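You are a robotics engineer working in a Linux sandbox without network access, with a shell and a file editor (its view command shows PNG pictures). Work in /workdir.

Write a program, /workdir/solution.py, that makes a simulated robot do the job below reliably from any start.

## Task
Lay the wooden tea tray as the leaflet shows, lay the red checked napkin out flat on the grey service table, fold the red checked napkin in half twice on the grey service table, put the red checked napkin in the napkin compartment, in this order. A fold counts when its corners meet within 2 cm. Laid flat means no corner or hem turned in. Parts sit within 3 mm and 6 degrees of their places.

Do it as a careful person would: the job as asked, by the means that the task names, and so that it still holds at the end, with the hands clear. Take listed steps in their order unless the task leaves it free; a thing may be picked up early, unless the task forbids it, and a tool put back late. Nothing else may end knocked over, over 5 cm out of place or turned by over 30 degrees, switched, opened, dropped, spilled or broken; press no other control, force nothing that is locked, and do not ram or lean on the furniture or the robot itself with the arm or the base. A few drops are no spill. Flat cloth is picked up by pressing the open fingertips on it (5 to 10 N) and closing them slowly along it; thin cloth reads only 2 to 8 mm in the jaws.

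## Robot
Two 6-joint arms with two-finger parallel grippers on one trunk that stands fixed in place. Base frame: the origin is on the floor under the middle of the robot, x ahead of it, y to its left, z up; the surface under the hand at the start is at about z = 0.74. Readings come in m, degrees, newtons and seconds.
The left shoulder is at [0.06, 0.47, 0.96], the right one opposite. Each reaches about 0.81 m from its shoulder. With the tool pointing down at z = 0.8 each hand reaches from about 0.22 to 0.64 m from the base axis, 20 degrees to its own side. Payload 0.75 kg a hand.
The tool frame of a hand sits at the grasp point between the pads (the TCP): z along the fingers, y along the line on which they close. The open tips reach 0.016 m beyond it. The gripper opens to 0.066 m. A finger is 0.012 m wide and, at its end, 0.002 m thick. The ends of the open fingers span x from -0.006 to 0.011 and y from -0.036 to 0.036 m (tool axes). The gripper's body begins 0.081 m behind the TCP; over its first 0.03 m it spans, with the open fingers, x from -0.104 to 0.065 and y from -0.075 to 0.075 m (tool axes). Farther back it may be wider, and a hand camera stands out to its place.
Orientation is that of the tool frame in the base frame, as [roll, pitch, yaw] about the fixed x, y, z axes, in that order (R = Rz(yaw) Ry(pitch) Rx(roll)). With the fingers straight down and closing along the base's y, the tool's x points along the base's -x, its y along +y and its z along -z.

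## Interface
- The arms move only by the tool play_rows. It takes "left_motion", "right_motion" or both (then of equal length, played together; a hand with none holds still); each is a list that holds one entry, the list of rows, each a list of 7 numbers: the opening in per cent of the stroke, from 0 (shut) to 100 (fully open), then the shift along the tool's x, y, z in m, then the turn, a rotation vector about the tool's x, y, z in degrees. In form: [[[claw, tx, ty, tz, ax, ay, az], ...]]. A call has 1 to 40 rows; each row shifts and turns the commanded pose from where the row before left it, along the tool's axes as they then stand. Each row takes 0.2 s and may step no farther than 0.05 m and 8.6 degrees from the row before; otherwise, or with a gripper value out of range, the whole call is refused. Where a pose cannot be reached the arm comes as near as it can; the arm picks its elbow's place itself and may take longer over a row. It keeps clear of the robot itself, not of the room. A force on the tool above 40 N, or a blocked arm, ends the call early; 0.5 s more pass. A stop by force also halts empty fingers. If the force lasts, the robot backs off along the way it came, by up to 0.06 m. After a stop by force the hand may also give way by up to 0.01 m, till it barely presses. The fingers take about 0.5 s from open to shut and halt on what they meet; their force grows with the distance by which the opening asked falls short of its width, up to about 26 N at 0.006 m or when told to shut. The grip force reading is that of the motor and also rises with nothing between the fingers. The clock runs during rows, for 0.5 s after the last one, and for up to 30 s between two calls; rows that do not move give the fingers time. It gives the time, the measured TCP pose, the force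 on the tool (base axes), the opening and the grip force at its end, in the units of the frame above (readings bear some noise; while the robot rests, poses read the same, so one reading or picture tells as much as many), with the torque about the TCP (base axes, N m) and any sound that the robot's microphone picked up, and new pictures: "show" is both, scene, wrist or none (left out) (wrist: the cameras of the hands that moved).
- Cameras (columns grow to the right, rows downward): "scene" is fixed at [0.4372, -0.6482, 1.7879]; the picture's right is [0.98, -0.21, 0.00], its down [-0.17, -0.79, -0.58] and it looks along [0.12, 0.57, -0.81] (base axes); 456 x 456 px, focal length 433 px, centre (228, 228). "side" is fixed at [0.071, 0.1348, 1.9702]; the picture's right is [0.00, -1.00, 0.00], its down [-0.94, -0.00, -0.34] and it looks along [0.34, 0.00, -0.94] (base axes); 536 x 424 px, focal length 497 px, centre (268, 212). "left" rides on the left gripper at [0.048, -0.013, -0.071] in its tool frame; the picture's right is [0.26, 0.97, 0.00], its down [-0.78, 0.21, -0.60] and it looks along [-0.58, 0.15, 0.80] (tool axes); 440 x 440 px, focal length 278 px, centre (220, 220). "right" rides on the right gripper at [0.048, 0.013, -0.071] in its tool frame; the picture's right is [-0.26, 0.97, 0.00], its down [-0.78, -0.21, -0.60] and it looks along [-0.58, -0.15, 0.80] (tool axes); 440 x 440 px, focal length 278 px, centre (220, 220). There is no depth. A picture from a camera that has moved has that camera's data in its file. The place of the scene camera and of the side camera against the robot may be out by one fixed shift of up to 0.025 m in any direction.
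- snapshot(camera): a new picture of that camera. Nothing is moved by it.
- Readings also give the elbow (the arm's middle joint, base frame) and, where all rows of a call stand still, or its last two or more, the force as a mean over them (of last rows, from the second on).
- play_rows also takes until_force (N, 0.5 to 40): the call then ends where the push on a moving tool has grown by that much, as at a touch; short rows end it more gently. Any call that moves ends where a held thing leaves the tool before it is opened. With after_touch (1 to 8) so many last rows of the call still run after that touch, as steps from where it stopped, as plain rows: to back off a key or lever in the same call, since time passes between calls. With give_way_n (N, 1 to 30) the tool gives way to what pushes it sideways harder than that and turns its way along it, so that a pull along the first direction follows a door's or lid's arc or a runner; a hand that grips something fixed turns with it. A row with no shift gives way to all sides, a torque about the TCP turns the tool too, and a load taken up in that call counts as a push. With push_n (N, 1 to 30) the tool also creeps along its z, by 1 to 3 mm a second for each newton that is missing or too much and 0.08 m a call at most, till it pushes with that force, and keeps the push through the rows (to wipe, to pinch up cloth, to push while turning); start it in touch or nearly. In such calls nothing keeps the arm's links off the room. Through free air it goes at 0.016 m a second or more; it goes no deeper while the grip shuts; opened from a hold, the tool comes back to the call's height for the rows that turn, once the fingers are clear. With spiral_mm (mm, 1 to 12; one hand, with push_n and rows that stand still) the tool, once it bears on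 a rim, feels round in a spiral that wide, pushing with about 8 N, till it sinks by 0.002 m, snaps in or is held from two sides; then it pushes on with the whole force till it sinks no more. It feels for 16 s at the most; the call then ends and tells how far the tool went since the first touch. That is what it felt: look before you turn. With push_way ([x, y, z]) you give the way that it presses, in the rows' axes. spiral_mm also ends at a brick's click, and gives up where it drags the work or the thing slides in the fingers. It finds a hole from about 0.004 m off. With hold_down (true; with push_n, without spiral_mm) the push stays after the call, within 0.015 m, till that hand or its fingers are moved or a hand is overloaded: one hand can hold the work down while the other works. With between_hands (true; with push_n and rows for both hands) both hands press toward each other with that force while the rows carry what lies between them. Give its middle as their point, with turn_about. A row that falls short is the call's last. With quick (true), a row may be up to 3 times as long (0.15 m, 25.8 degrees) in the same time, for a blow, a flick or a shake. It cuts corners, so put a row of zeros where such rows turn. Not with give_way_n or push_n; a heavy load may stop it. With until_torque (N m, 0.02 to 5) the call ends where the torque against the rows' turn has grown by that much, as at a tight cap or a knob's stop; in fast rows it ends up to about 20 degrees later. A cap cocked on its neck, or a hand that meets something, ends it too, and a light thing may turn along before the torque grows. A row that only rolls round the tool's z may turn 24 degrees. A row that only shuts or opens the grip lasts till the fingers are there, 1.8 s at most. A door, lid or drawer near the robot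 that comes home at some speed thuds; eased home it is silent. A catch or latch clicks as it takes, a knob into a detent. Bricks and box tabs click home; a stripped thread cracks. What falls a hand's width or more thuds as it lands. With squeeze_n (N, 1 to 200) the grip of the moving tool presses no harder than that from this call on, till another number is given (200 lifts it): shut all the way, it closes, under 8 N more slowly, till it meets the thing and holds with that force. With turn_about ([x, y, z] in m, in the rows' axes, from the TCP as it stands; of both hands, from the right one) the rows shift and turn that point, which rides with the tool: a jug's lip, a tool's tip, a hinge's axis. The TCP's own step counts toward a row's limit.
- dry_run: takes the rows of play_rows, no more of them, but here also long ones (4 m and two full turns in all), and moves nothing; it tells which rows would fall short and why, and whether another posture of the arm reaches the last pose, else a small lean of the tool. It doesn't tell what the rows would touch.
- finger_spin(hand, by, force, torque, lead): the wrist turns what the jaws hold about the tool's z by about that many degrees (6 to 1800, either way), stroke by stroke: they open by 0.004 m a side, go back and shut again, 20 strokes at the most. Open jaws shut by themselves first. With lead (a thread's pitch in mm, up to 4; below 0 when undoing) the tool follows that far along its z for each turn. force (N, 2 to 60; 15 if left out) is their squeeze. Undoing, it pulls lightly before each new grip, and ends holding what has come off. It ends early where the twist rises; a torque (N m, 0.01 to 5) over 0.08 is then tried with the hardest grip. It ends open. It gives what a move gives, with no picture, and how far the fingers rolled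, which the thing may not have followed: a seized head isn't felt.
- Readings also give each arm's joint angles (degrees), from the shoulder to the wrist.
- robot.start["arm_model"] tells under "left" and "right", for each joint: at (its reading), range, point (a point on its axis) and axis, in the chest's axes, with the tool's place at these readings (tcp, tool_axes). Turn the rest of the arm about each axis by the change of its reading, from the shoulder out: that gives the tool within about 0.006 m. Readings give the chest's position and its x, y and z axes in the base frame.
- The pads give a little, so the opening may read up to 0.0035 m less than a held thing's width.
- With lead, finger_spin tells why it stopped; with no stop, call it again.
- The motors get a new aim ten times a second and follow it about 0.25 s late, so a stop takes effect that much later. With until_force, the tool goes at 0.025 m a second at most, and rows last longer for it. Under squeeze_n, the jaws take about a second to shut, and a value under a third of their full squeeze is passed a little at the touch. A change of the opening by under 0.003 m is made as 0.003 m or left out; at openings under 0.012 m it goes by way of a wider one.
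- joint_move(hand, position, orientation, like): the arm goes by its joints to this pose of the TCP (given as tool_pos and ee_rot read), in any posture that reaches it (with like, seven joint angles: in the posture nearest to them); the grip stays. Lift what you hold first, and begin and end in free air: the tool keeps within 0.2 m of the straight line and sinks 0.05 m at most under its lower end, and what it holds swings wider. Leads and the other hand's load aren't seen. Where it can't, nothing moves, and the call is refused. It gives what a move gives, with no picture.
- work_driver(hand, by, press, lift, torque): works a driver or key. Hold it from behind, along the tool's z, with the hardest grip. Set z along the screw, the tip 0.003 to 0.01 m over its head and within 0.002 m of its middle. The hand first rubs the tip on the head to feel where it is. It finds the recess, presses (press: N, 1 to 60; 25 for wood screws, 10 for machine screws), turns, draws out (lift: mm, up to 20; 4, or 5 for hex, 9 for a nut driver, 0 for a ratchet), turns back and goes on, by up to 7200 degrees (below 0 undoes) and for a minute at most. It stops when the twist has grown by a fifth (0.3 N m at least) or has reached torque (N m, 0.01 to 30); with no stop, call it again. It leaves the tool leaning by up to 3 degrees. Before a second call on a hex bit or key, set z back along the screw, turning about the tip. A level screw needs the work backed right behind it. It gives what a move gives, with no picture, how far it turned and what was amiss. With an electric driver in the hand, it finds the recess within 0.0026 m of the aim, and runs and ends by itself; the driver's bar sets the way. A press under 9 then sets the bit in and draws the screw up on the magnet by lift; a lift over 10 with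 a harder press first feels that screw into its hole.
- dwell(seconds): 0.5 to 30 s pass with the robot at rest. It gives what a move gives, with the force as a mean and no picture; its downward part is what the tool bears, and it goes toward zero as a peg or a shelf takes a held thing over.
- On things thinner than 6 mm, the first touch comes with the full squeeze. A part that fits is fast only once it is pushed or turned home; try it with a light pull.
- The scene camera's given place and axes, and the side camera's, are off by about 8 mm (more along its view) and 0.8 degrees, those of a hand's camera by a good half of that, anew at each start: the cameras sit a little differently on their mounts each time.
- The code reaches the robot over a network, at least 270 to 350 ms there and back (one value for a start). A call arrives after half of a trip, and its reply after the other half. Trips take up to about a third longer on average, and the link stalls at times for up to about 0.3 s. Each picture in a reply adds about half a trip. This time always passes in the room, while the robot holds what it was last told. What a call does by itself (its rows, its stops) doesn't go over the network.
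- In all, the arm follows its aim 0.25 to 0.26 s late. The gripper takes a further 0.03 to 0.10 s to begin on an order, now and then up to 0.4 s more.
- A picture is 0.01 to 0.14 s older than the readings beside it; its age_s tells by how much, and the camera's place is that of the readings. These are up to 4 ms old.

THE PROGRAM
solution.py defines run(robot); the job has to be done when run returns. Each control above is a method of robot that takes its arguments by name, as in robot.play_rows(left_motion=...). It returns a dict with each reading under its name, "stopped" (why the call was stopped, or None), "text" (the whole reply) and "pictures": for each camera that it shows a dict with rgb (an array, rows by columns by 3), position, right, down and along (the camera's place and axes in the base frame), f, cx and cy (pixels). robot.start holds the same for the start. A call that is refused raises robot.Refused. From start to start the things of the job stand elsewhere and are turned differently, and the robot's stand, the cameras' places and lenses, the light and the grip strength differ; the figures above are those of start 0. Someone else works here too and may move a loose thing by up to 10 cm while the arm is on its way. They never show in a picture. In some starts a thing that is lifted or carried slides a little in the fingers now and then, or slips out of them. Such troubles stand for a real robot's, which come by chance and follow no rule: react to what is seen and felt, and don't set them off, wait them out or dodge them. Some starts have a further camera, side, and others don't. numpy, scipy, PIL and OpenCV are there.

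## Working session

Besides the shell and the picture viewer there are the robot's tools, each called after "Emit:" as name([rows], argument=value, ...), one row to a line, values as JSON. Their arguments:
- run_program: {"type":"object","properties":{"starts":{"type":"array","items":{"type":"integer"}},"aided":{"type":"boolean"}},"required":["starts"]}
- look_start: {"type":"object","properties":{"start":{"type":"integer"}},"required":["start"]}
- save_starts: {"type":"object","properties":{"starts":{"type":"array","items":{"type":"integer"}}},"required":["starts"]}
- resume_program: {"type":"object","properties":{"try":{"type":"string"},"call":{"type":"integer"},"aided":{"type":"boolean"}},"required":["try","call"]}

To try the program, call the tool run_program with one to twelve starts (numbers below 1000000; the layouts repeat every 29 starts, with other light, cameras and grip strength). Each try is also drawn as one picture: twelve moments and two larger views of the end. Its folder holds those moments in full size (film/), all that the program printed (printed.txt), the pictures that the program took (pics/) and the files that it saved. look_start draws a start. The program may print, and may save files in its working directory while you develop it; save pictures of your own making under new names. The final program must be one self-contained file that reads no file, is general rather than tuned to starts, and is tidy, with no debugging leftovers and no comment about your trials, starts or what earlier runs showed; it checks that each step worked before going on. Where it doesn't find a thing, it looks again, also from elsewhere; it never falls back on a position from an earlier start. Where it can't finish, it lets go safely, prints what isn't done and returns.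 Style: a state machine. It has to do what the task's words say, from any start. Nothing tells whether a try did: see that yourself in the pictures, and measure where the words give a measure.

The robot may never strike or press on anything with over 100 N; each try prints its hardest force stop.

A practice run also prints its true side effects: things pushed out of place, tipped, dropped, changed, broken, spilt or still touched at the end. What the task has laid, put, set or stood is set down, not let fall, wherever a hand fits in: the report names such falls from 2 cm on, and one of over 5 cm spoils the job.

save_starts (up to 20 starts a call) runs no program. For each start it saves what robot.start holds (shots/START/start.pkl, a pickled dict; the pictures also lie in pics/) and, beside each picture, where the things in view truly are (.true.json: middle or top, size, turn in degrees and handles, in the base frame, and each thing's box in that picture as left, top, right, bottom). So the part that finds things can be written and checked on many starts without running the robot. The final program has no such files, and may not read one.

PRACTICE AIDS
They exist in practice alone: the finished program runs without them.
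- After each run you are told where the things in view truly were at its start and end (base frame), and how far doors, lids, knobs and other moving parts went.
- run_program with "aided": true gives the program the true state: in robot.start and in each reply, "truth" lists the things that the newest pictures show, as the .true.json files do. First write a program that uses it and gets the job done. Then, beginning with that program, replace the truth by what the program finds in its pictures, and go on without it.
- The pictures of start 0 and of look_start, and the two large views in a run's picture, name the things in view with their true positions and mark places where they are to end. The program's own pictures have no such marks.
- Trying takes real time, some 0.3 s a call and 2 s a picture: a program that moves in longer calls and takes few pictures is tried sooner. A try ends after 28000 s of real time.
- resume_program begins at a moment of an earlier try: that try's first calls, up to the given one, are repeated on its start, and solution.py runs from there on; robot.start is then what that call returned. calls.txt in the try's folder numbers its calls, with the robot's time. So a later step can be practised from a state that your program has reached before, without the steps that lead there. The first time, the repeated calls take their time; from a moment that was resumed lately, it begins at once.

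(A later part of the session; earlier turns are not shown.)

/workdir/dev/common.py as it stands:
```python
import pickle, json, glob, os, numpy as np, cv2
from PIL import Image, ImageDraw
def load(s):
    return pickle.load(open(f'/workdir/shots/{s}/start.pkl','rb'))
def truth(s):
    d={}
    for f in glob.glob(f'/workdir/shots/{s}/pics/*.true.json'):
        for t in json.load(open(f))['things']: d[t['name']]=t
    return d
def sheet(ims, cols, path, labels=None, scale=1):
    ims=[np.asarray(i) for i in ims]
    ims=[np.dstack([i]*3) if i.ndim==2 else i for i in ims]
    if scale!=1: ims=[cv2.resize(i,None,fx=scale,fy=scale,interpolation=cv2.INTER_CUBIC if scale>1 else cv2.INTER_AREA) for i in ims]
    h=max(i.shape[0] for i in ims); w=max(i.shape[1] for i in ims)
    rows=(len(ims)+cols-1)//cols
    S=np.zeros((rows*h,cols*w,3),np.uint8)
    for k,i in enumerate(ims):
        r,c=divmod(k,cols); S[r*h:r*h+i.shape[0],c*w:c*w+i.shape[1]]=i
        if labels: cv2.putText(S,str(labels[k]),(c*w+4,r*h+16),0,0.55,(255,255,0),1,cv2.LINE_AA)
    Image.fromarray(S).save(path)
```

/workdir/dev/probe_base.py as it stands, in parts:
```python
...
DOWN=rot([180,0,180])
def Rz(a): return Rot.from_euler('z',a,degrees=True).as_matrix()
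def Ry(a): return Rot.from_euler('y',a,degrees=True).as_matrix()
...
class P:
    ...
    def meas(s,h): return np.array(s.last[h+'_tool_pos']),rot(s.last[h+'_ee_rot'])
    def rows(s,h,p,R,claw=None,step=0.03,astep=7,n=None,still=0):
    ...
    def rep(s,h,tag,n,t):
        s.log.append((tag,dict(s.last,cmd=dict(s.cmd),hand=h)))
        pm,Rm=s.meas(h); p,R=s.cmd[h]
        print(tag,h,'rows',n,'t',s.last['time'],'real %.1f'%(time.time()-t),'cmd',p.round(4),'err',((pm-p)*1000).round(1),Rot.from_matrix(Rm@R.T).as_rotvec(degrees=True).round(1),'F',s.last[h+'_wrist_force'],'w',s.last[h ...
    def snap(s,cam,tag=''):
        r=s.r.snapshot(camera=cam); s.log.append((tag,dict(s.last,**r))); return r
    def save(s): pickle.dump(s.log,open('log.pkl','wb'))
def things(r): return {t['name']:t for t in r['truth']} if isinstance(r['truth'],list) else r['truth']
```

```bash
cd /workdir; ls -R . | grep -v shots | head -60
```

```text
.:
dev
pics
runs
solution.py
start0
view

./dev:
common.py
probe_base.py

./pics:

./runs:
003_start0

./runs/003_start0:
calls.txt
film
film.png
log.pkl
pics
printed.txt
solution.py

./runs/003_start0/film:
00_0s.png
01_8s.png
02_14s.png
03_14s.png
04_20s.png
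05_26s.png
06_33s.png
07_38s.png
08_45s.png
09_45s.png
10_50s.png
11_50s.png

./runs/003_start0/pics:
000_left.json
000_left.png
000_right.json
000_right.png
000_scene.json
000_scene.png
000_side.json
000_side.png
001_right.json
001_right.png
006_right.json
006_right.png
007_right.json
007_right.png
008_right.json
008_right.png
010_side.json
010_side.png
011_left.json
```

```bash
cd /workdir; head -40 runs/003_start0/printed.txt | cut -c1-600; cat runs/003_start0/calls.txt | head -12; ls runs/003_start0/pics | tr '\n' ' '; cd dev; python3 -c "
from common import *
L=pickle.load(open('../runs/003_start0/log.pkl','rb'))
ims=[];lab=[]
for i,(tag,r) in enumerate(L[1:],1):
    for c,p in r.get('pictures',{}).items():
        if c!='side': ims.append(p['rgb']); lab.append(f'{i} {tag}')
print(len(ims))
sheet(ims,4,'../view/a.png',lab)
"
```

```text
/workdir/runs/003_start0 True
[{'name': 'small steel teapot', 'centre': [0.478, 0.561, 0.78], 'size': [0.137, 0.08, 0.08], 'yaw': -167.0, 'tilt': 0, 'foot_top_z': [0.74, 0.82]}, {'name': 'tea infuser', 'centre': [0.414, 0.401, 0.764], 'size': [0.058, 0.058, 0.048], 'yaw': 21.0, 'tilt': 0, 'foot_top_z': [0.74, 0.788]}, {'name': 'teapot lid', 'centre': [0.39, 0.273, 0.755], 'size': [0.058, 0.058, 0.03], 'yaw': -89.0, 'tilt': 0, 'foot_top_z': [0.74, 0.77]}, {'name': 'clay cup', 'centre': [0.594, 0.274, 0.771], 'size': [0.057, 0.056, 0.062], 'yaw': 3.0, 'tilt': 0, 'foot_top_z': [0.74, 0.802]}, {'name': 'red checked napkin', 'c
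tray right rows 10 t 2.7 real 3.1 cmd [ 0.4  -0.28  0.98] err [ 0.3 -0.3 -5.1] [ 0.3  1.  -0.3] F [4.4, 2.0, 0.1] w 0.0661 0.1 None
time: 2.7
left_tool_pos: [0.4268, 0.4025, 1.0739]
left_ee_rot: [179.9, -0.9, 179.9]
left_wrist_force: [-0.5, 0.2, -0.1]
left_wrist_torque: [0.04, -0.03, 0.04]
left_grip_width: 0.0661
left_finger_force: 0.1
left_joint angles: [10.4, 3.3, 0.0, 83.4, 0.0, 94.3, 10.3]
left_elbow: [0.1349, 0.456, 1.2562]
right_tool_pos: [0.4003, -0.2803, 0.9749]
right_ee_rot: [179.7, -1.0, 179.7]
right_wrist_force: [4.4, 2.0, 0.1]
right_wrist_torque: [-0.11, 0.08, 0.03]
right_grip_width: 0.0661
right_finger_force: 0.1
right_joint angles: [28.8, 8.2, 0.0, 96.1, 0.8, 76.6, 28.8]
right_elbow: [0.1491, -0.4209, 1.2479]
right joints allow a turn about the tool's z of: [140.0, -200.0]
chest position: [0.0, 0.0002, 0.96]
chest axes: [[1.0, 0.0, 0.0], [0.0, 1.0, 0.0], [0.0, 0.0, 1.0]]
dict_keys(['stopped', 'text', 'time', 'left_tool_pos', 'left_ee_rot', 'left_wrist_force', 'left_wrist_torque', 'left_grip_width', 'left_finger_force', 'left_joint angles', 'left_elbow', 'right_tool_pos', 'right_ee_rot', 'right_wrist_force', 'right_wrist_torque', 'right_grip_width', 'right_finger_force', 'right_joint angles', 'right_elbow', "right joints allow a turn about the tool's z of", 'chest position', 'chest axes', 'truth', 'pictures'])
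still right rows 1 t 3.8 real 0.9 cmd [ 0.4  -0.28  0.98] err [-0.1 -0.2 -4.7] [ 0.4  1.  -0.3] F [3.7, 2.3, 1.3] w 0.0661 0.0 None
still right rows 1 t 4.8 real 1.1 cmd [ 0.4  -0.28  0.98] err [-0.2 -0.3 -4.7] [ 0.4  1.  -0.3] F [3.8, 1.4, 0.3] w 0.0661 0.0 None
still right rows 10 t 7.7 real 2.3 cmd [ 0.4  -0.28  0.98] err [-0.5 -0.1 -4.5] [ 0.4  1.  -0.3] F [2.2, 2.5, 0.5] w 0.0661 0.0 None
mats right rows 5 t 9.5 real 2.9 cmd [ 0.48 -0.28  0.88] err [-4.1  1.7  1.1] [ 0.6  0.7 -0. ] F [-4.2, -1.0, 0.6] w 0.0661 0.0 None
mats right rows 5 t 11.4 real 2.7 cmd [ 0.5  -0.3   1.02] err [ -2.7   1.8 -18.2] [ 0.7 -3.9  0. ] F [-7.7, -3.8, -2.2] w 0.0661 0.1 None
leaf right rows 8 t 14.0 real 3.0 cmd [ 0.56 -0.16  0.95] err [  0.5   4.1 -21.1] [ 0.5 -2.3 -0.1] F [5.3, 2.3, 0.6] w 0.0661 0.1 None
taken
pot left rows 7 t 16.8 real 3.0 cmd [0.458 0.561 0.97 ] err [ 0.4 -1.   4.7] [-0.2 -0.5  0.1] F [0.9, 0.0, 1.4] w 0.0661 0.2 None
pot left rows 4 t 18.5 real 2.3 cmd [0.448 0.561 0.87 ] err [ 2.7 -2.6  4.9] [-0.1 -0.8 -0.1] F [1.0, 0.2, 2.1] w 0.0661 0.0 None
pot left rows 5 t 20.5 real 2.8 cmd [0.488 0.561 0.88 ] err [-0.4 -0.9  0.9] [-0.5 -0.4  0.2] F [-5.7, -1.0, -0.2] w 0.0661 0.1 None
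pot left rows 13 t 24.0 real 4.5 cmd [0.478 0.511 0.88 ] err [ 0.2  0.3 -5.4] [-0.7  0.7 -0.1] F [4.4, 0.3, -1.8] w 0.0661 0.1 None
pot left rows 4 t 25.8 real 2.2 cmd [0.478 0.471 0.85 ] err [ 4.  -2.1  5.1] [-0.7 -0.9  0. ] F [0.7, -0.1, 1.3] w 0.0661 0.1 None
o left rows 12 t 29.1 real 3.2 cmd [0.374 0.401 0.938] err [ 0.6  0.9 -2.2] [ 0.3 -0.1  0. ] F [2.5, 0.0, -0.8] w 0.0661 0.0 None
o left rows 4 t 30.7 real 2.2 cmd [0.384 0.401 0.838] err [ 2.1 -0.2  6.1] [-0.  -0.7 -0.3] F [0.3, 0.0, 1.8] w 0.0661 0.0 None
o left rows 4 t 32.7 real 2.3 cmd [0.344 0.401 0.808] err [2.6 2.1 0.6] [ 0.1 -0.2  1.2] F [3.4, -1.4, -1.3] w 0.0661 0.1 None
o left rows 5 t 35.0 real 2.0 cmd [0.374 0.401 0.938] err [-3.5  0.4  0.2] [-0.  -0.7 -0.3] F [-2.5, 0.2, 0.7] w 0.0661 0.1 None
1 2.7 s play_rows
2 3.8 s play_rows
3 4.8 s play_rows
4 7.7 s play_rows
5 9.5 s play_rows
6 11.4 s play_rows
7 14.0 s play_rows
8 14.4 s snapshot
9 16.8 s play_rows
10 18.5 s play_rows
11 20.5 s play_rows
12 24.0 s play_rows
000_left.json 000_left.png 000_right.json 000_right.png 000_scene.json 000_scene.png 000_side.json 000_side.png 001_right.json 001_right.png 006_right.json 006_right.png 007_right.json 007_right.png 008_right.json 008_right.png 010_side.json 010_side.png 011_left.json 011_left.png 012_left.json 012_left.png 013_left.json 013_left.png 015_left.json 015_left.png 016_left.json 016_left.png 019_left.json 019_left.png 020_left.json 020_left.png 024_left.json 024_left.png 026_left.json 026_left.png 030_left.json 030_left.png 031_left.json 031_left.png 15
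```

View /workdir/view/a.png

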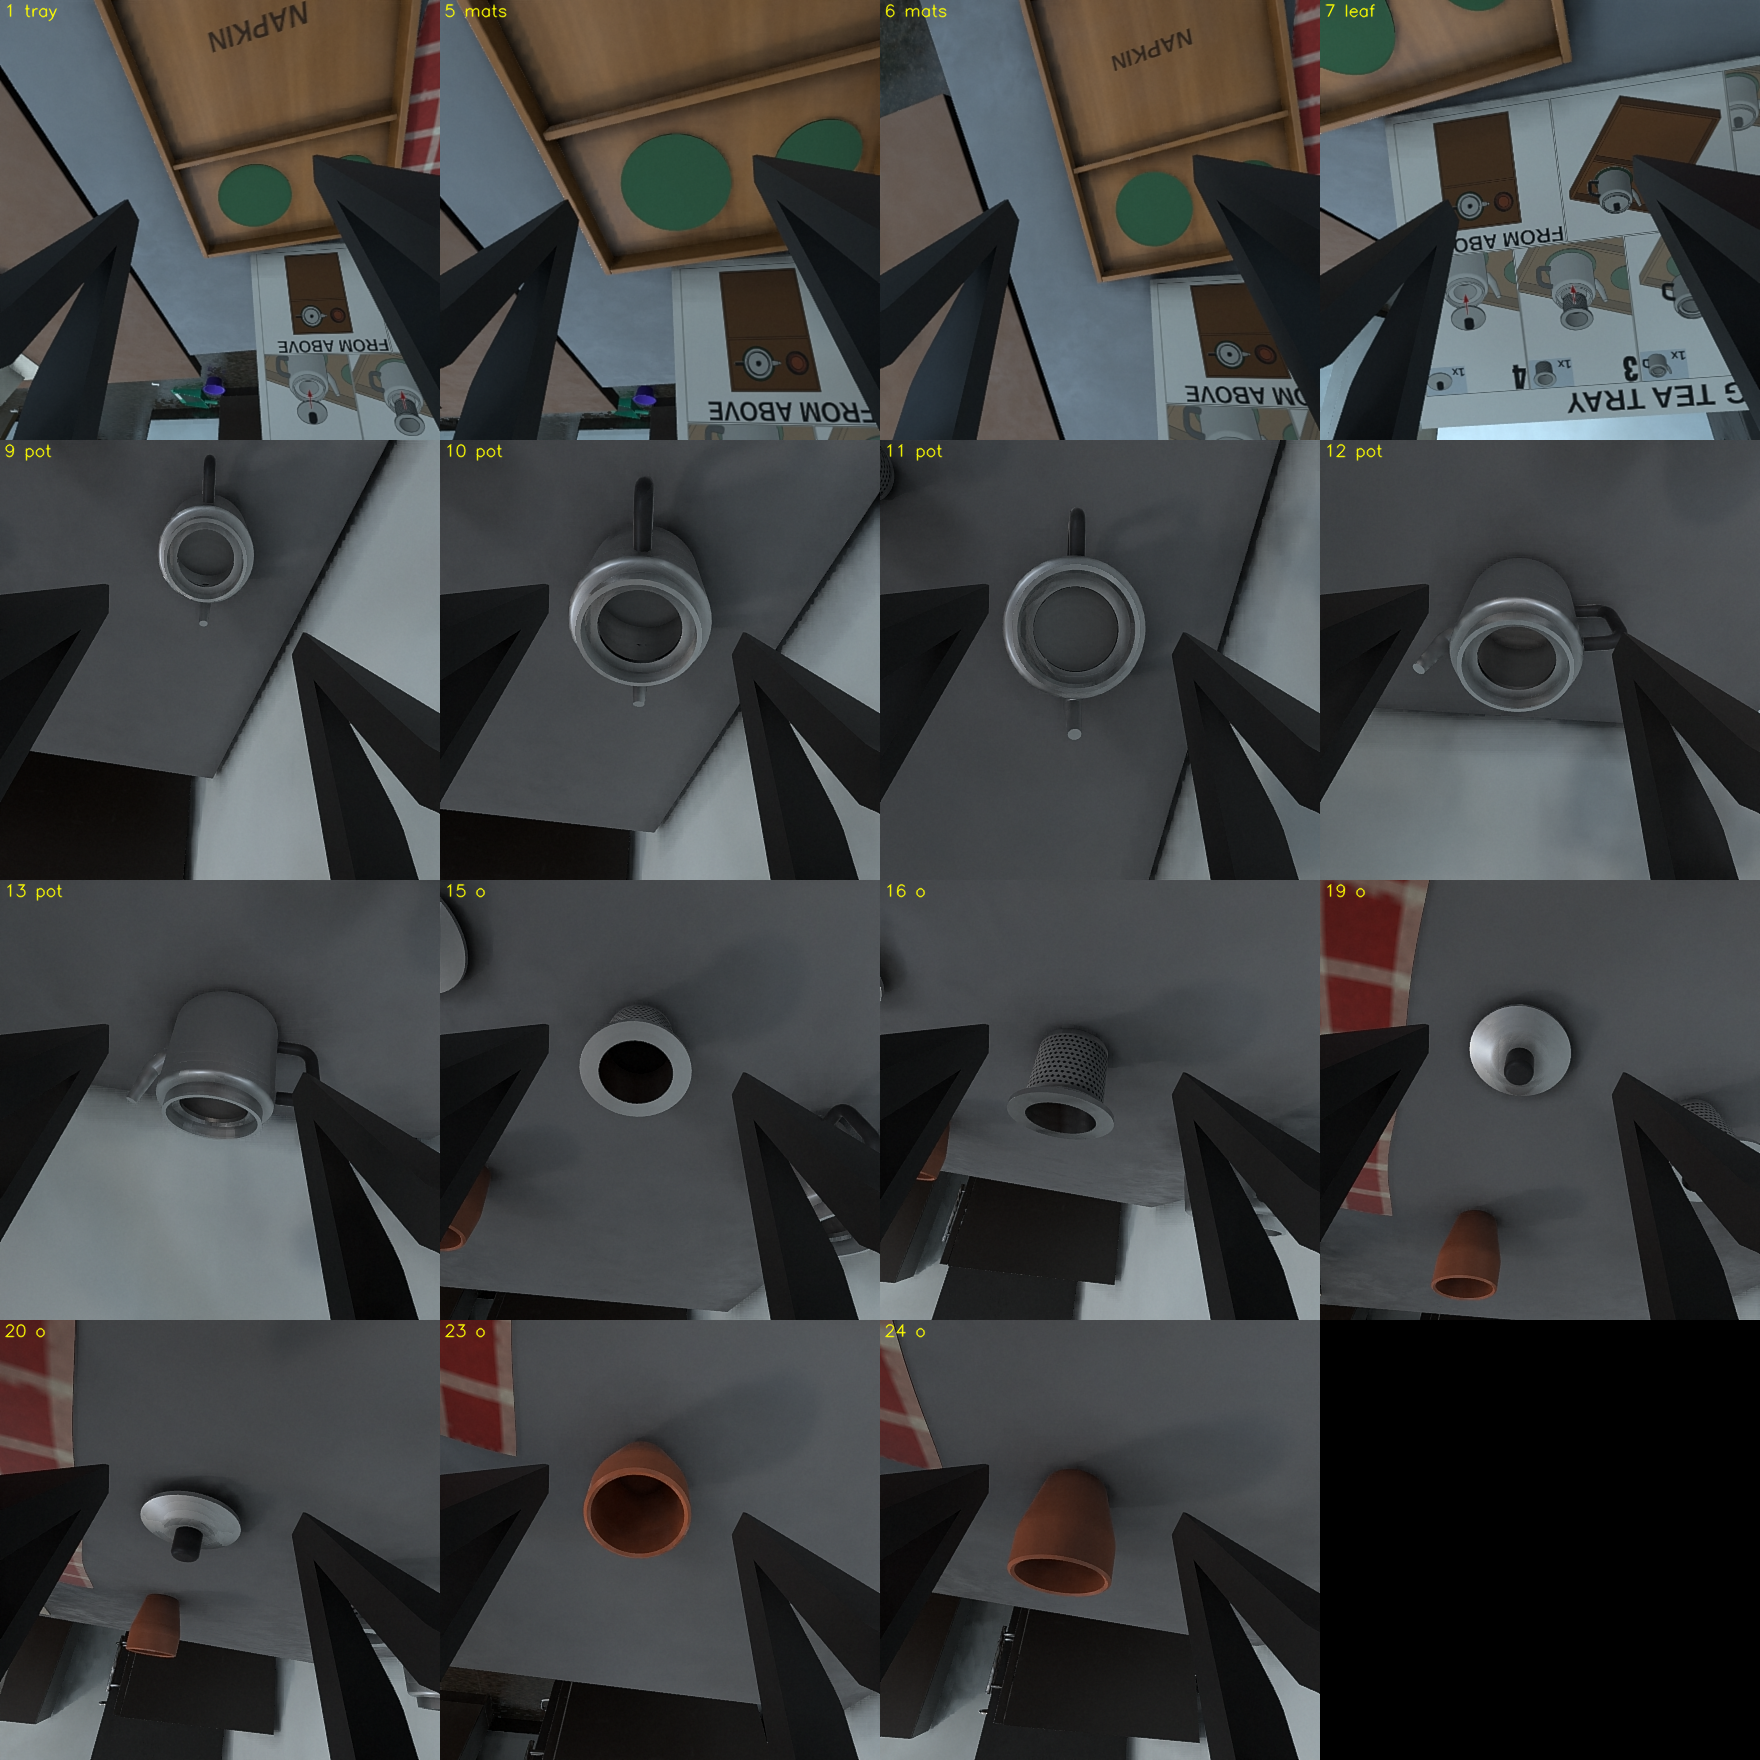

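```bash
cd /workdir/dev; cat >> common.py <<'E'
def proj(p,X):
    d=np.asarray(X,float)-p['position']; z=d@p['along']
    return np.stack([p['cx']+p['f']*(d@p['right'])/z,p['cy']+p['f']*(d@p['down'])/z],-1)
def back(p,uv,z):
    uv=np.asarray(uv,float)
    d=np.asarray(p['along'])+((uv[...,0:1]-p['cx'])*p['right']+(uv[...,1:2]-p['cy'])*p['down'])/p['f']
    return p['position']+d*((z-p['position'][2])/d[...,2:3])
def circ(c,r,z,n=64):
    a=np.linspace(0,2*np.pi,n,endpoint=False); return np.stack([c[0]+r*np.cos(a),c[1]+r*np.sin(a),np.full(n,z)],1)
def crop(im,c,h,k,gain=1.0):
    M=np.array([[k,0,(h-c[0])*k],[0,k,(h-c[1])*k]],float)
    o=cv2.warpAffine(im,M,(int(2*h*k),int(2*h*k)),flags=cv2.INTER_CUBIC)
    return np.clip(o*gain,0,255).astype(np.uint8),(lambda uv:(np.asarray(uv)-c+h)*k)
def dots(im,uv,col=(255,255,0),r=1):
    for u in np.asarray(uv).reshape(-1,2):
        if np.all(np.abs(u)<1e4): cv2.circle(im,(int(round(u[0]*16)),int(round(u[1]*16))),r*16,col,-1,cv2.LINE_AA,4)
E
python3 -c "
from common import *
L=pickle.load(open('../runs/003_start0/log.pkl','rb'))
pot=(0.478,0.561);inf=(0.414,0.401);lid=(0.39,0.273);cup=(0.594,0.274)
ims=[]
for i,c,r,z,z0,r0 in[(10,pot,.035,.82,.74,.04),(11,pot,.035,.82,.74,.04),(13,pot,.035,.82,.74,.04),(15,inf,.029,.788,.74,.022),(16,inf,.029,.788,.74,.022),(20,lid,.029,.75,.77,.007),(19,lid,.029,.75,.77,.007),(23,cup,.028,.802,.74,.02),(24,cup,.028,.802,.74,.02)]:
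    p=L[i][1]['pictures']['left']
    u=proj(p,[*c,(z+z0)/2])
    im,T=crop(p['rgb'],u,105,3,1.7)
    dots(im,T(proj(p,circ(c,r,z,32))));dots(im,T(proj(p,circ(c,r0,z0,32))),(0,255,255))
    ims.append(im)
sheet(ims,3,'../view/a.png')
"
```

```text
(no output)
```

View /workdir/view/a.png

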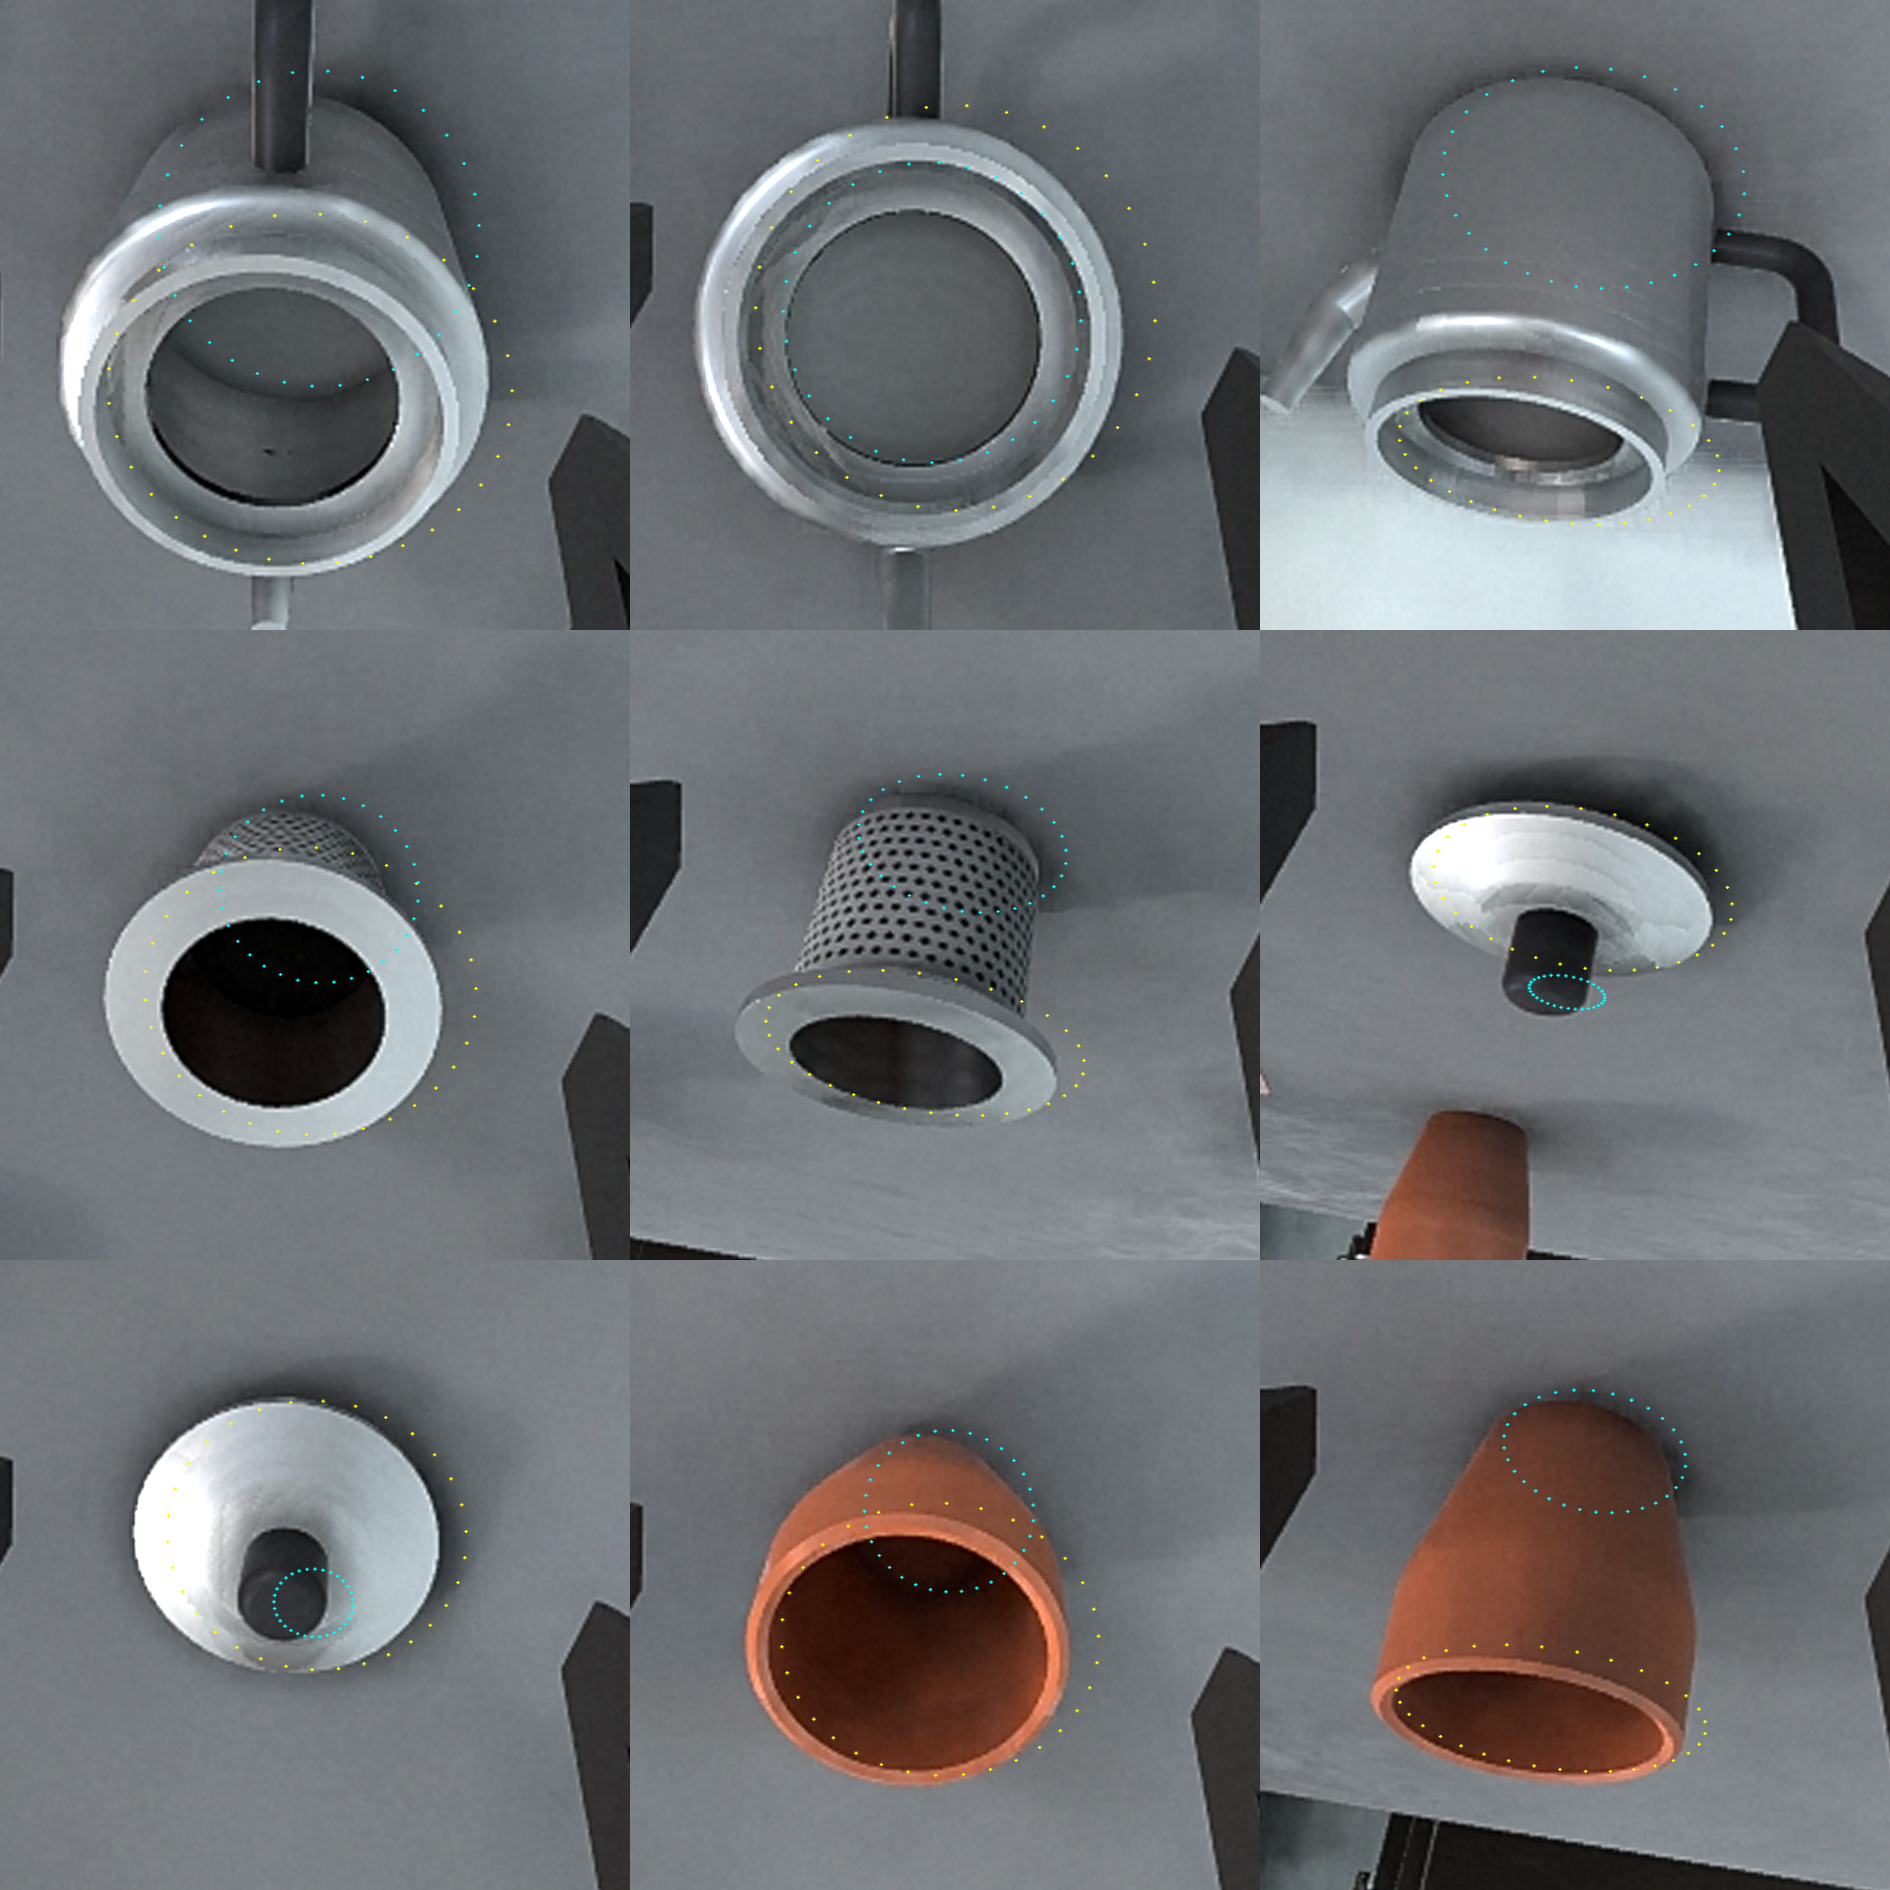

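```bash
cd /workdir/dev; cat > kin0.py <<'E'
import numpy as np
from scipy.spatial.transform import Rotation as Rot
def rot(rpy): return Rot.from_euler('xyz',rpy,degrees=True).as_matrix()
UP=np.hypot(0.3,0.06); FORE=0.3; HAND=0.2
def ik(hand,p,R):
    """waist, upper-arm elevation, elbow bend, forearm roll, wrist pitch, wrist roll (deg)"""
    S=np.array([0.06,0.47 if hand=='left' else -0.47,0.96])
    w=p-HAND*R[:,2]-S; r=np.hypot(w[0],w[1]); d=np.linalg.norm(w)
    q1=np.arctan2(w[1],w[0])
    el=np.arctan2(w[2],r)+np.arccos(np.clip((UP**2+d*d-FORE**2)/(2*UP*d),-1,1))
    bend=np.pi-np.arccos(np.clip((UP**2+FORE**2-d*d)/(2*UP*FORE),-1,1))
    F=Rot.from_euler('ZY',[q1,bend-el]).as_matrix()
    T=F.T@R@np.array([[0,0,-1],[0,1,0],[1,0,0]]).T.T
    M=F.T@np.stack([R[:,2],R[:,1],R[:,0]*-1],1)
    a=Rot.from_matrix(M).as_euler('XYX',degrees=True)
    return np.r_[np.degrees([q1,el,bend]),a],d
E
python3 -c "
from common import *
from kin0 import *
np.set_printoptions(precision=2,suppress=True,linewidth=200)
s=load(0)
for h in('left','right'):
    m=s['arm_model'][h]; P=np.array(m['point']); print(np.linalg.norm(P[3]-P[1]),np.linalg.norm(P[5]-P[3]),np.linalg.norm(P[5]-m['tcp']))
L=pickle.load(open('../runs/003_start0/log.pkl','rb'))
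prev={}
for tag,r in L[1:]:
    if 'cmd' not in r or r['text']=='taken': continue
    h=r['hand']; qc,d=ik(h,*r['cmd'][h]); qm,_=ik(h,np.array(r[h+'_tool_pos']),rot(r[h+'_ee_rot']))
    print(h[0],np.array(r[h+'_joint angles']),qm,'d %.3f'%d,'dq',(qc-prev.get(h,qc)).round(0),'err',qm-qc); prev[h]=qc
ss=range(8)
sheet([load(s)['pictures'][h]['rgb'] for h in('left','right') for s in ss],4,'../view/a.png',list(ss)*2)
"
```

```text
0.30584066112928804 0.2999686316933822 0.19982314680737068
0.3058314078050193 0.2999567135438045 0.1998289268349305
r [28.8  8.2  0.  96.1  0.8 76.6 28.8] [28.75 70.65 84.89  0.77 76.49 28.87] d 0.447 dq [0. 0. 0. 0. 0. 0.] err [-0.44 -0.71  0.05  0.77 -0.04 -0.33]
r [28.8  8.1  0.  96.1  0.9 76.5 28.8] [28.75 70.76 84.96  0.86 76.48 28.85] d 0.447 dq [0. 0. 0. 0. 0. 0.] err [-0.45 -0.61  0.11  0.86 -0.04 -0.35]
r [28.8  8.   0.  96.2  0.9 76.5 28.8] [28.74 70.78 84.99  0.86 76.47 28.84] d 0.447 dq [0. 0. 0. 0. 0. 0.] err [-0.45 -0.59  0.15  0.86 -0.05 -0.36]
r [28.8  8.   0.  96.2  0.9 76.5 28.8] [28.79 70.82 85.    0.86 76.5  28.89] d 0.447 dq [0. 0. 0. 0. 0. 0.] err [-0.41 -0.55  0.16  0.86 -0.03 -0.31]
r [24.4 26.1  0.  88.   0.9 66.4 24. ] [24.38 52.71 76.77  0.91 66.33 24.02] d 0.476 dq [ -5. -19.  -8.   0. -11.  -5.] err [ 0.04  0.38  0.41  0.91  0.36 -0.33]
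r [ 17.9  46.    0.   33.4  10.3 125.1  21.8] [ 17.9   32.78  22.06  10.25 125.1   21.77] d 0.612 dq [ -7. -30. -76.  14.  74.   1.] err [  0.42  10.39  22.06  -3.38 -15.33  -4.07]
r [ 36.4  37.8   0.   61.1 -14.2  63.3  40.9] [ 36.37  40.97  49.92 -14.23  63.28  41.01] d 0.560 dq [ 18.  18.  45. -26. -71.  12.] err [ 0.69  0.33  5.2  -1.97 -6.61  2.72]
l [-12.9  10.9   0.   92.5   0.3  76.3 -12.8] [12.88 67.94 81.21 -0.31 76.29 12.85] d 0.459 dq [0. 0. 0. 0. 0. 0.] err [ 0.    0.46 -0.27 -0.31  0.29 -0.03]
l [-12.9  16.4   0.  105.    0.3  57.9 -13.1] [12.89 62.39 93.76 -0.33 57.86 13.16] d 0.413 dq [  0.  -6.  12.   0. -18.   0.] err [-0.31  0.58 -0.19 -0.33  0.02 -0.04]
l [ -9.9  42.6   0.   64.1  -4.4 102.6  -9.8] [  9.92  36.19  52.82   4.44 102.65   9.7 ] d 0.544 dq [ -3. -26. -42.   5.  45.  -4.] err [ 0.14  0.43  0.48 -0.56 -0.36  0.08]
l [-5.9 20.5  0.  98.6  0.7 61.7 73.6] [  5.93  58.3   87.36  -0.68  61.74 -73.64] d 0.437 dq [ -4.  24.  35.  -5. -41. -84.] err [ 0.33 -0.98 -0.39 -0.68  0.21  0.76]
l [ 11.5  22.6   0.  103.5 -29.5  57.2 108.7] [ -11.49   56.12   92.26   29.56   57.29 -108.73] d 0.418 dq [-17.  -4.   5.  30.  -4. -35.] err [ 0.03  0.47 -0.57 -0.54 -0.11  0.3 ]
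l [ 12.4  -1.8   0.  116.6  -0.3  65.2  12.6] [-12.41  80.68 105.53   0.35  65.11 -12.56] d 0.367 dq [ -1.  25.  13. -30.   8.  97.] err [-0.02 -0.23  0.19  0.35 -0.45 -0.16]
l [ 12.1   9.7   0.  122.6  -0.2  47.   11.9] [-12.07  69.13 111.4    0.2   47.04 -11.9 ] d 0.340 dq [  0. -13.   6.   0. -19.   0.] err [-0.04  0.88 -0.27  0.2   0.46  0.12]
l [ 18.9   3.2   0.  149.6 -68.1   9.2  86.2] [-18.91  75.65 138.45  68.43   9.16 -86.52] d 0.213 dq [ -7.   8.  27.  68. -38. -73.] err [ 0.17 -0.17 -0.39  0.22  0.6  -1.13]
l [ 12.6  -3.2   0.  117.8  -0.2  64.8  12.3] [-12.55  81.96 106.54   0.16  64.74 -12.32] d 0.367 dq [  7.   5. -33. -68.  57.  73.] err [-0.16  1.06  1.2   0.16 -0.82  0.07]
l [ 34.4   3.8   0.  113.2  -0.4  63.3  34.2] [-34.38  74.91 101.89   0.46  63.3  -34.29] d 0.385 dq [-22.  -7.  -4.  -0.  -2. -22.] err [-0.19  0.55  0.87  0.46 -0.04 -0.1 ]
l [ 33.6  16.3   0.  117.2  -0.6  46.   33.8] [-33.57  62.55 105.97   0.54  46.   -33.74] d 0.364 dq [  1. -13.   5.   0. -18.   1.] err [-0.28  0.71 -0.22  0.54  0.35 -0.45]
l [ 48.2  13.4   0.  139.3 -63.4  21.4 108.1] [ -48.21   65.35  128.1    63.66   21.4  -108.44] d 0.264 dq [-15.   4.  22.  63. -25. -73.] err [ 0.1  -0.1  -0.25  0.96  0.6  -1.84]
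l [ 34.5   4.7   0.  112.7  -0.7  63.1  34.7] [-34.55  74.12 101.38   0.74  63.2  -34.78] d 0.385 dq [ 14.   9. -27. -63.  43.  72.] err [-0.36 -0.24  0.36  0.74 -0.14 -0.59]
l [21.9 37.5  0.  54.3 -0.4 88.3 22. ] [-21.92  41.33  43.08   0.45  88.22 -22.13] d 0.565 dq [ 13. -34. -59.  -0.  25.  13.] err [-0.28  0.52  0.76  0.45 -0.27 -0.49]
l [21.5 43.7  0.  61.3 -0.4 74.6 21.5] [-21.51  35.1   50.18   0.38  74.53 -21.61] d 0.549 dq [  0.  -6.   8.   0. -14.   0.] err [-0.26  0.57 -0.1   0.38  0.28 -0.36]
l [ 27.2  29.7   0.  100.5 -22.8  30.6  45. ] [-27.23  49.08  89.26  22.81  30.67 -45.16] d 0.429 dq [ -6.  16.  40.  23. -44. -24.] err [ 0.08 -1.04 -0.53 -0.14  0.85  0.1 ]
l [21.8 37.4  0.  54.4 -0.4 88.1 22.1] [-21.79  41.41  43.3    0.48  87.99 -22.11] d 0.565 dq [  6.  -9. -47. -23.  59.  24.] err [-0.15  0.6   0.97  0.48 -0.5  -0.47]
```

View /workdir/view/a.png

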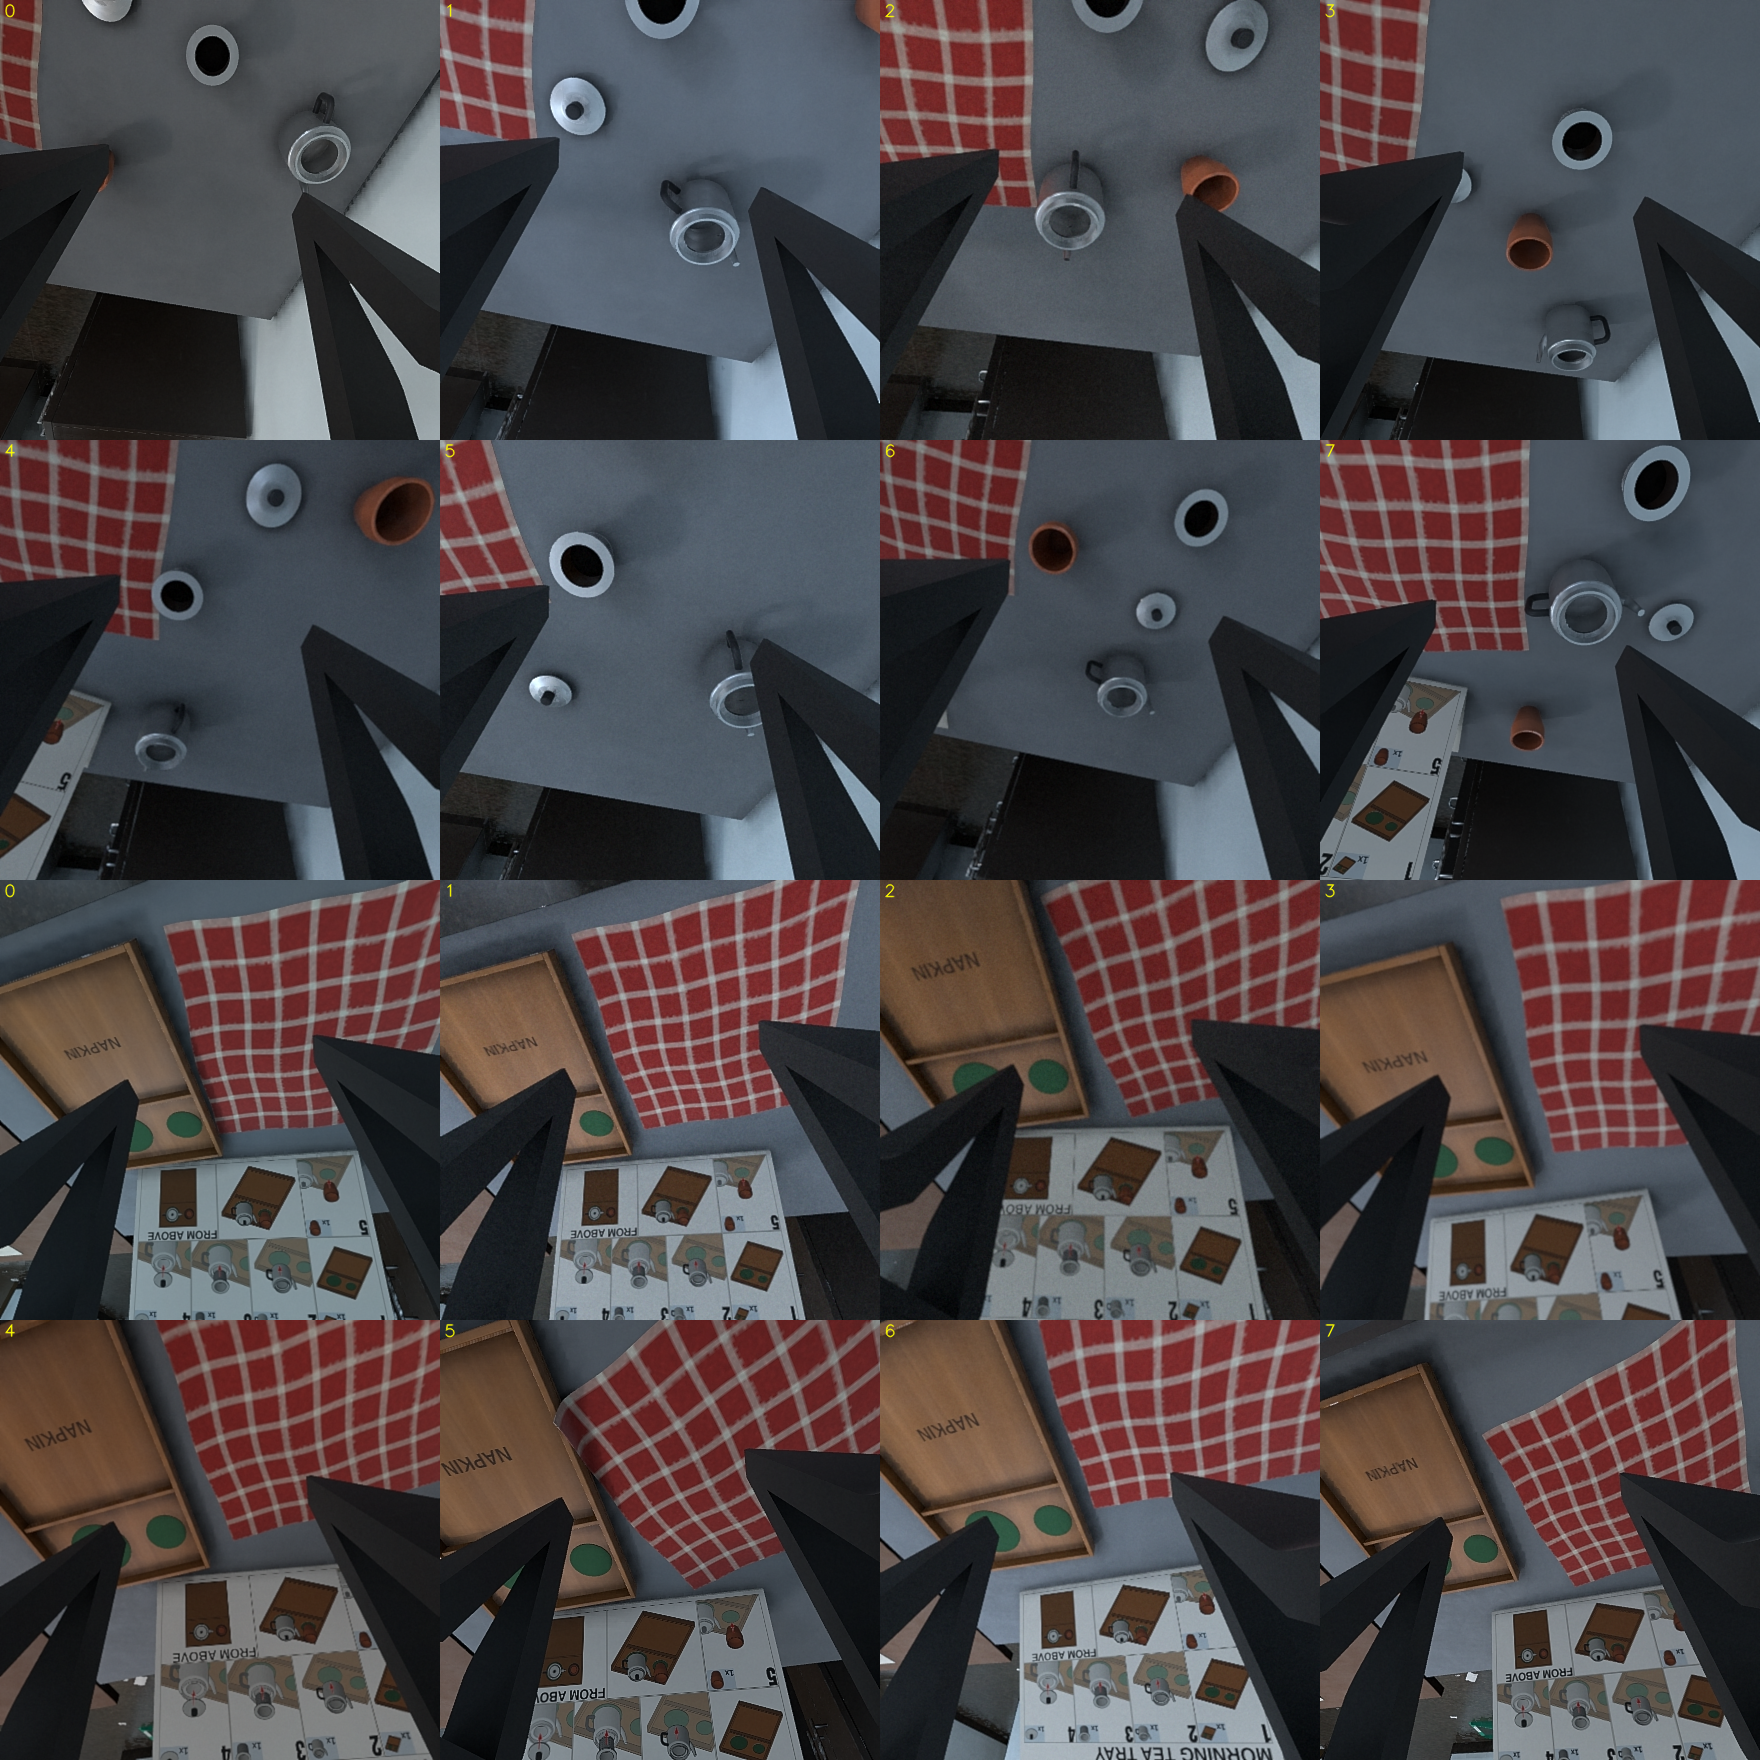

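```bash
cd /workdir; cat >> dev/probe_base.py <<'E'
def go2(s,targets,tag='',claw=None,n=None,step=0.03,still=0,**kw):
    """targets: {hand:[(p,R),...]}"""
    t=time.time(); M={h:[] for h in targets}
    for k in range(len(next(iter(targets.values())))):
        m=n
        if m is None:
            m=1
            for h in targets:
                p0,R0=s.cmd[h]; p,R=targets[h][k]
                m=max(m,int(np.ceil(max(np.linalg.norm(np.array(p)-p0)/step,np.linalg.norm(Rot.from_matrix(R0.T@R).as_rotvec(degrees=True))/7))))
        for h in targets: M[h]+=s.rows(h,*targets[h][k],claw,n=m)
    for h in targets: M[h]+=[[float(s.claw[h]),0,0,0,0,0,0]]*still
    s.last=s.r.play_rows(**{h+'_motion':[M[h]] for h in M},**kw)
    for h in targets: s.rep(h,tag,len(M[h]),t)
    extra=[l for l in s.last['text'].split('\n') if not l.startswith(('left_','right_','time','chest','left joints','right joints'))]
    if extra: print('   TEXT',extra)
    if 'truth' in s.last:
        T=things(s.last)
        if 'red checked napkin' in T: N=T['red checked napkin']; print('   nap',N['own_corners'],N['top_z'],N['lies_open'])
P.go2=go2
def sync(s,h):
    s.cmd[h]=s.meas(h)
P.sync=sync
E
cat > solution.py <<'E'
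import sys; sys.path.insert(0,'/workdir/dev')
from probe_base import *
def lean(h,p,deg,yaw=0):
    S=np.array([0.06,0.47 if h=='left' else -0.47]); d=np.array(p[:2])-S; d/=np.linalg.norm(d)
    return Rot.from_rotvec(np.array([d[1],-d[0],0])*deg,degrees=True).as_matrix()@Rz(yaw)@DOWN
def run(robot):
    p=P(robot)
    try:
        C=np.array(things(robot.start)['red checked napkin']['corners']); c=C.mean(0)
        pick=lambda sx,sy:C[np.argmax((C-c)@[sx,sy,0])]
        near={'left':pick(-1,1),'right':pick(-1,-1)}; far={'left':pick(1,1),'right':pick(1,-1)}
        H=('left','right')
        u=(far['left']-near['left']); u/=np.linalg.norm(u); v=near['left']-near['right']; v/=np.linalg.norm(v)
        yaw=np.degrees(np.arctan2(u[1],u[0]))
        ins={'left':u*0.02-v*0.03,'right':u*0.02+v*0.03}
        g={h:near[h]+ins[h] for h in H}; e={h:far[h]+ins[h]-u*0.04 for h in H}
        R=Rz(yaw)@DOWN
        Z=lambda q,z:np.array([q[0],q[1],z])
        p.go2({h:[(Z(g[h],0.95),R),(Z(g[h],0.79),R)] for h in H},'above',claw=60,show='both')
        for h in H:
            p.go2({h:[(Z(g[h],0.74),R)]},'touch',n=10,until_force=4,show='wrist')
            p.sync(h)
            p.go2({h:[p.cmd[h]]},'press',n=3,push_n=7)
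            p.go2({h:[p.cmd[h]]},'pinch',n=10,claw=0,push_n=7,still=2,show='wrist')
            p.sync(h)
            p.go2({h:[(Z(g[h],0.775),R)]},'lift',n=3,show='both')
        p.snap('side')
        def arc(h,a):
            q=g[h]+(e[h]-g[h])*(1-np.cos(a))/2; q=Z(q,0.772+0.11*np.sin(a))
            return q,Ry(-25*a/np.pi)@R
        p.go2({h:[arc(h,a) for a in np.linspace(0,np.pi/2,7)[1:]] for h in H},'arc',show='both'); p.snap('side')
        p.go2({h:[arc(h,a) for a in np.linspace(np.pi/2,np.pi,7)[1:]] for h in H},'arc',show='both'); p.snap('side')
        p.go2({h:[p.cmd[h]] for h in H},'open',claw=50,n=4,show='both')
        p.go2({h:[(Z(e[h]-u*0.06,0.9),p.cmd[h][1])] for h in H},'up',show='both'); p.snap('side')
    finally: p.save()
E
```

```text
(no output)
```

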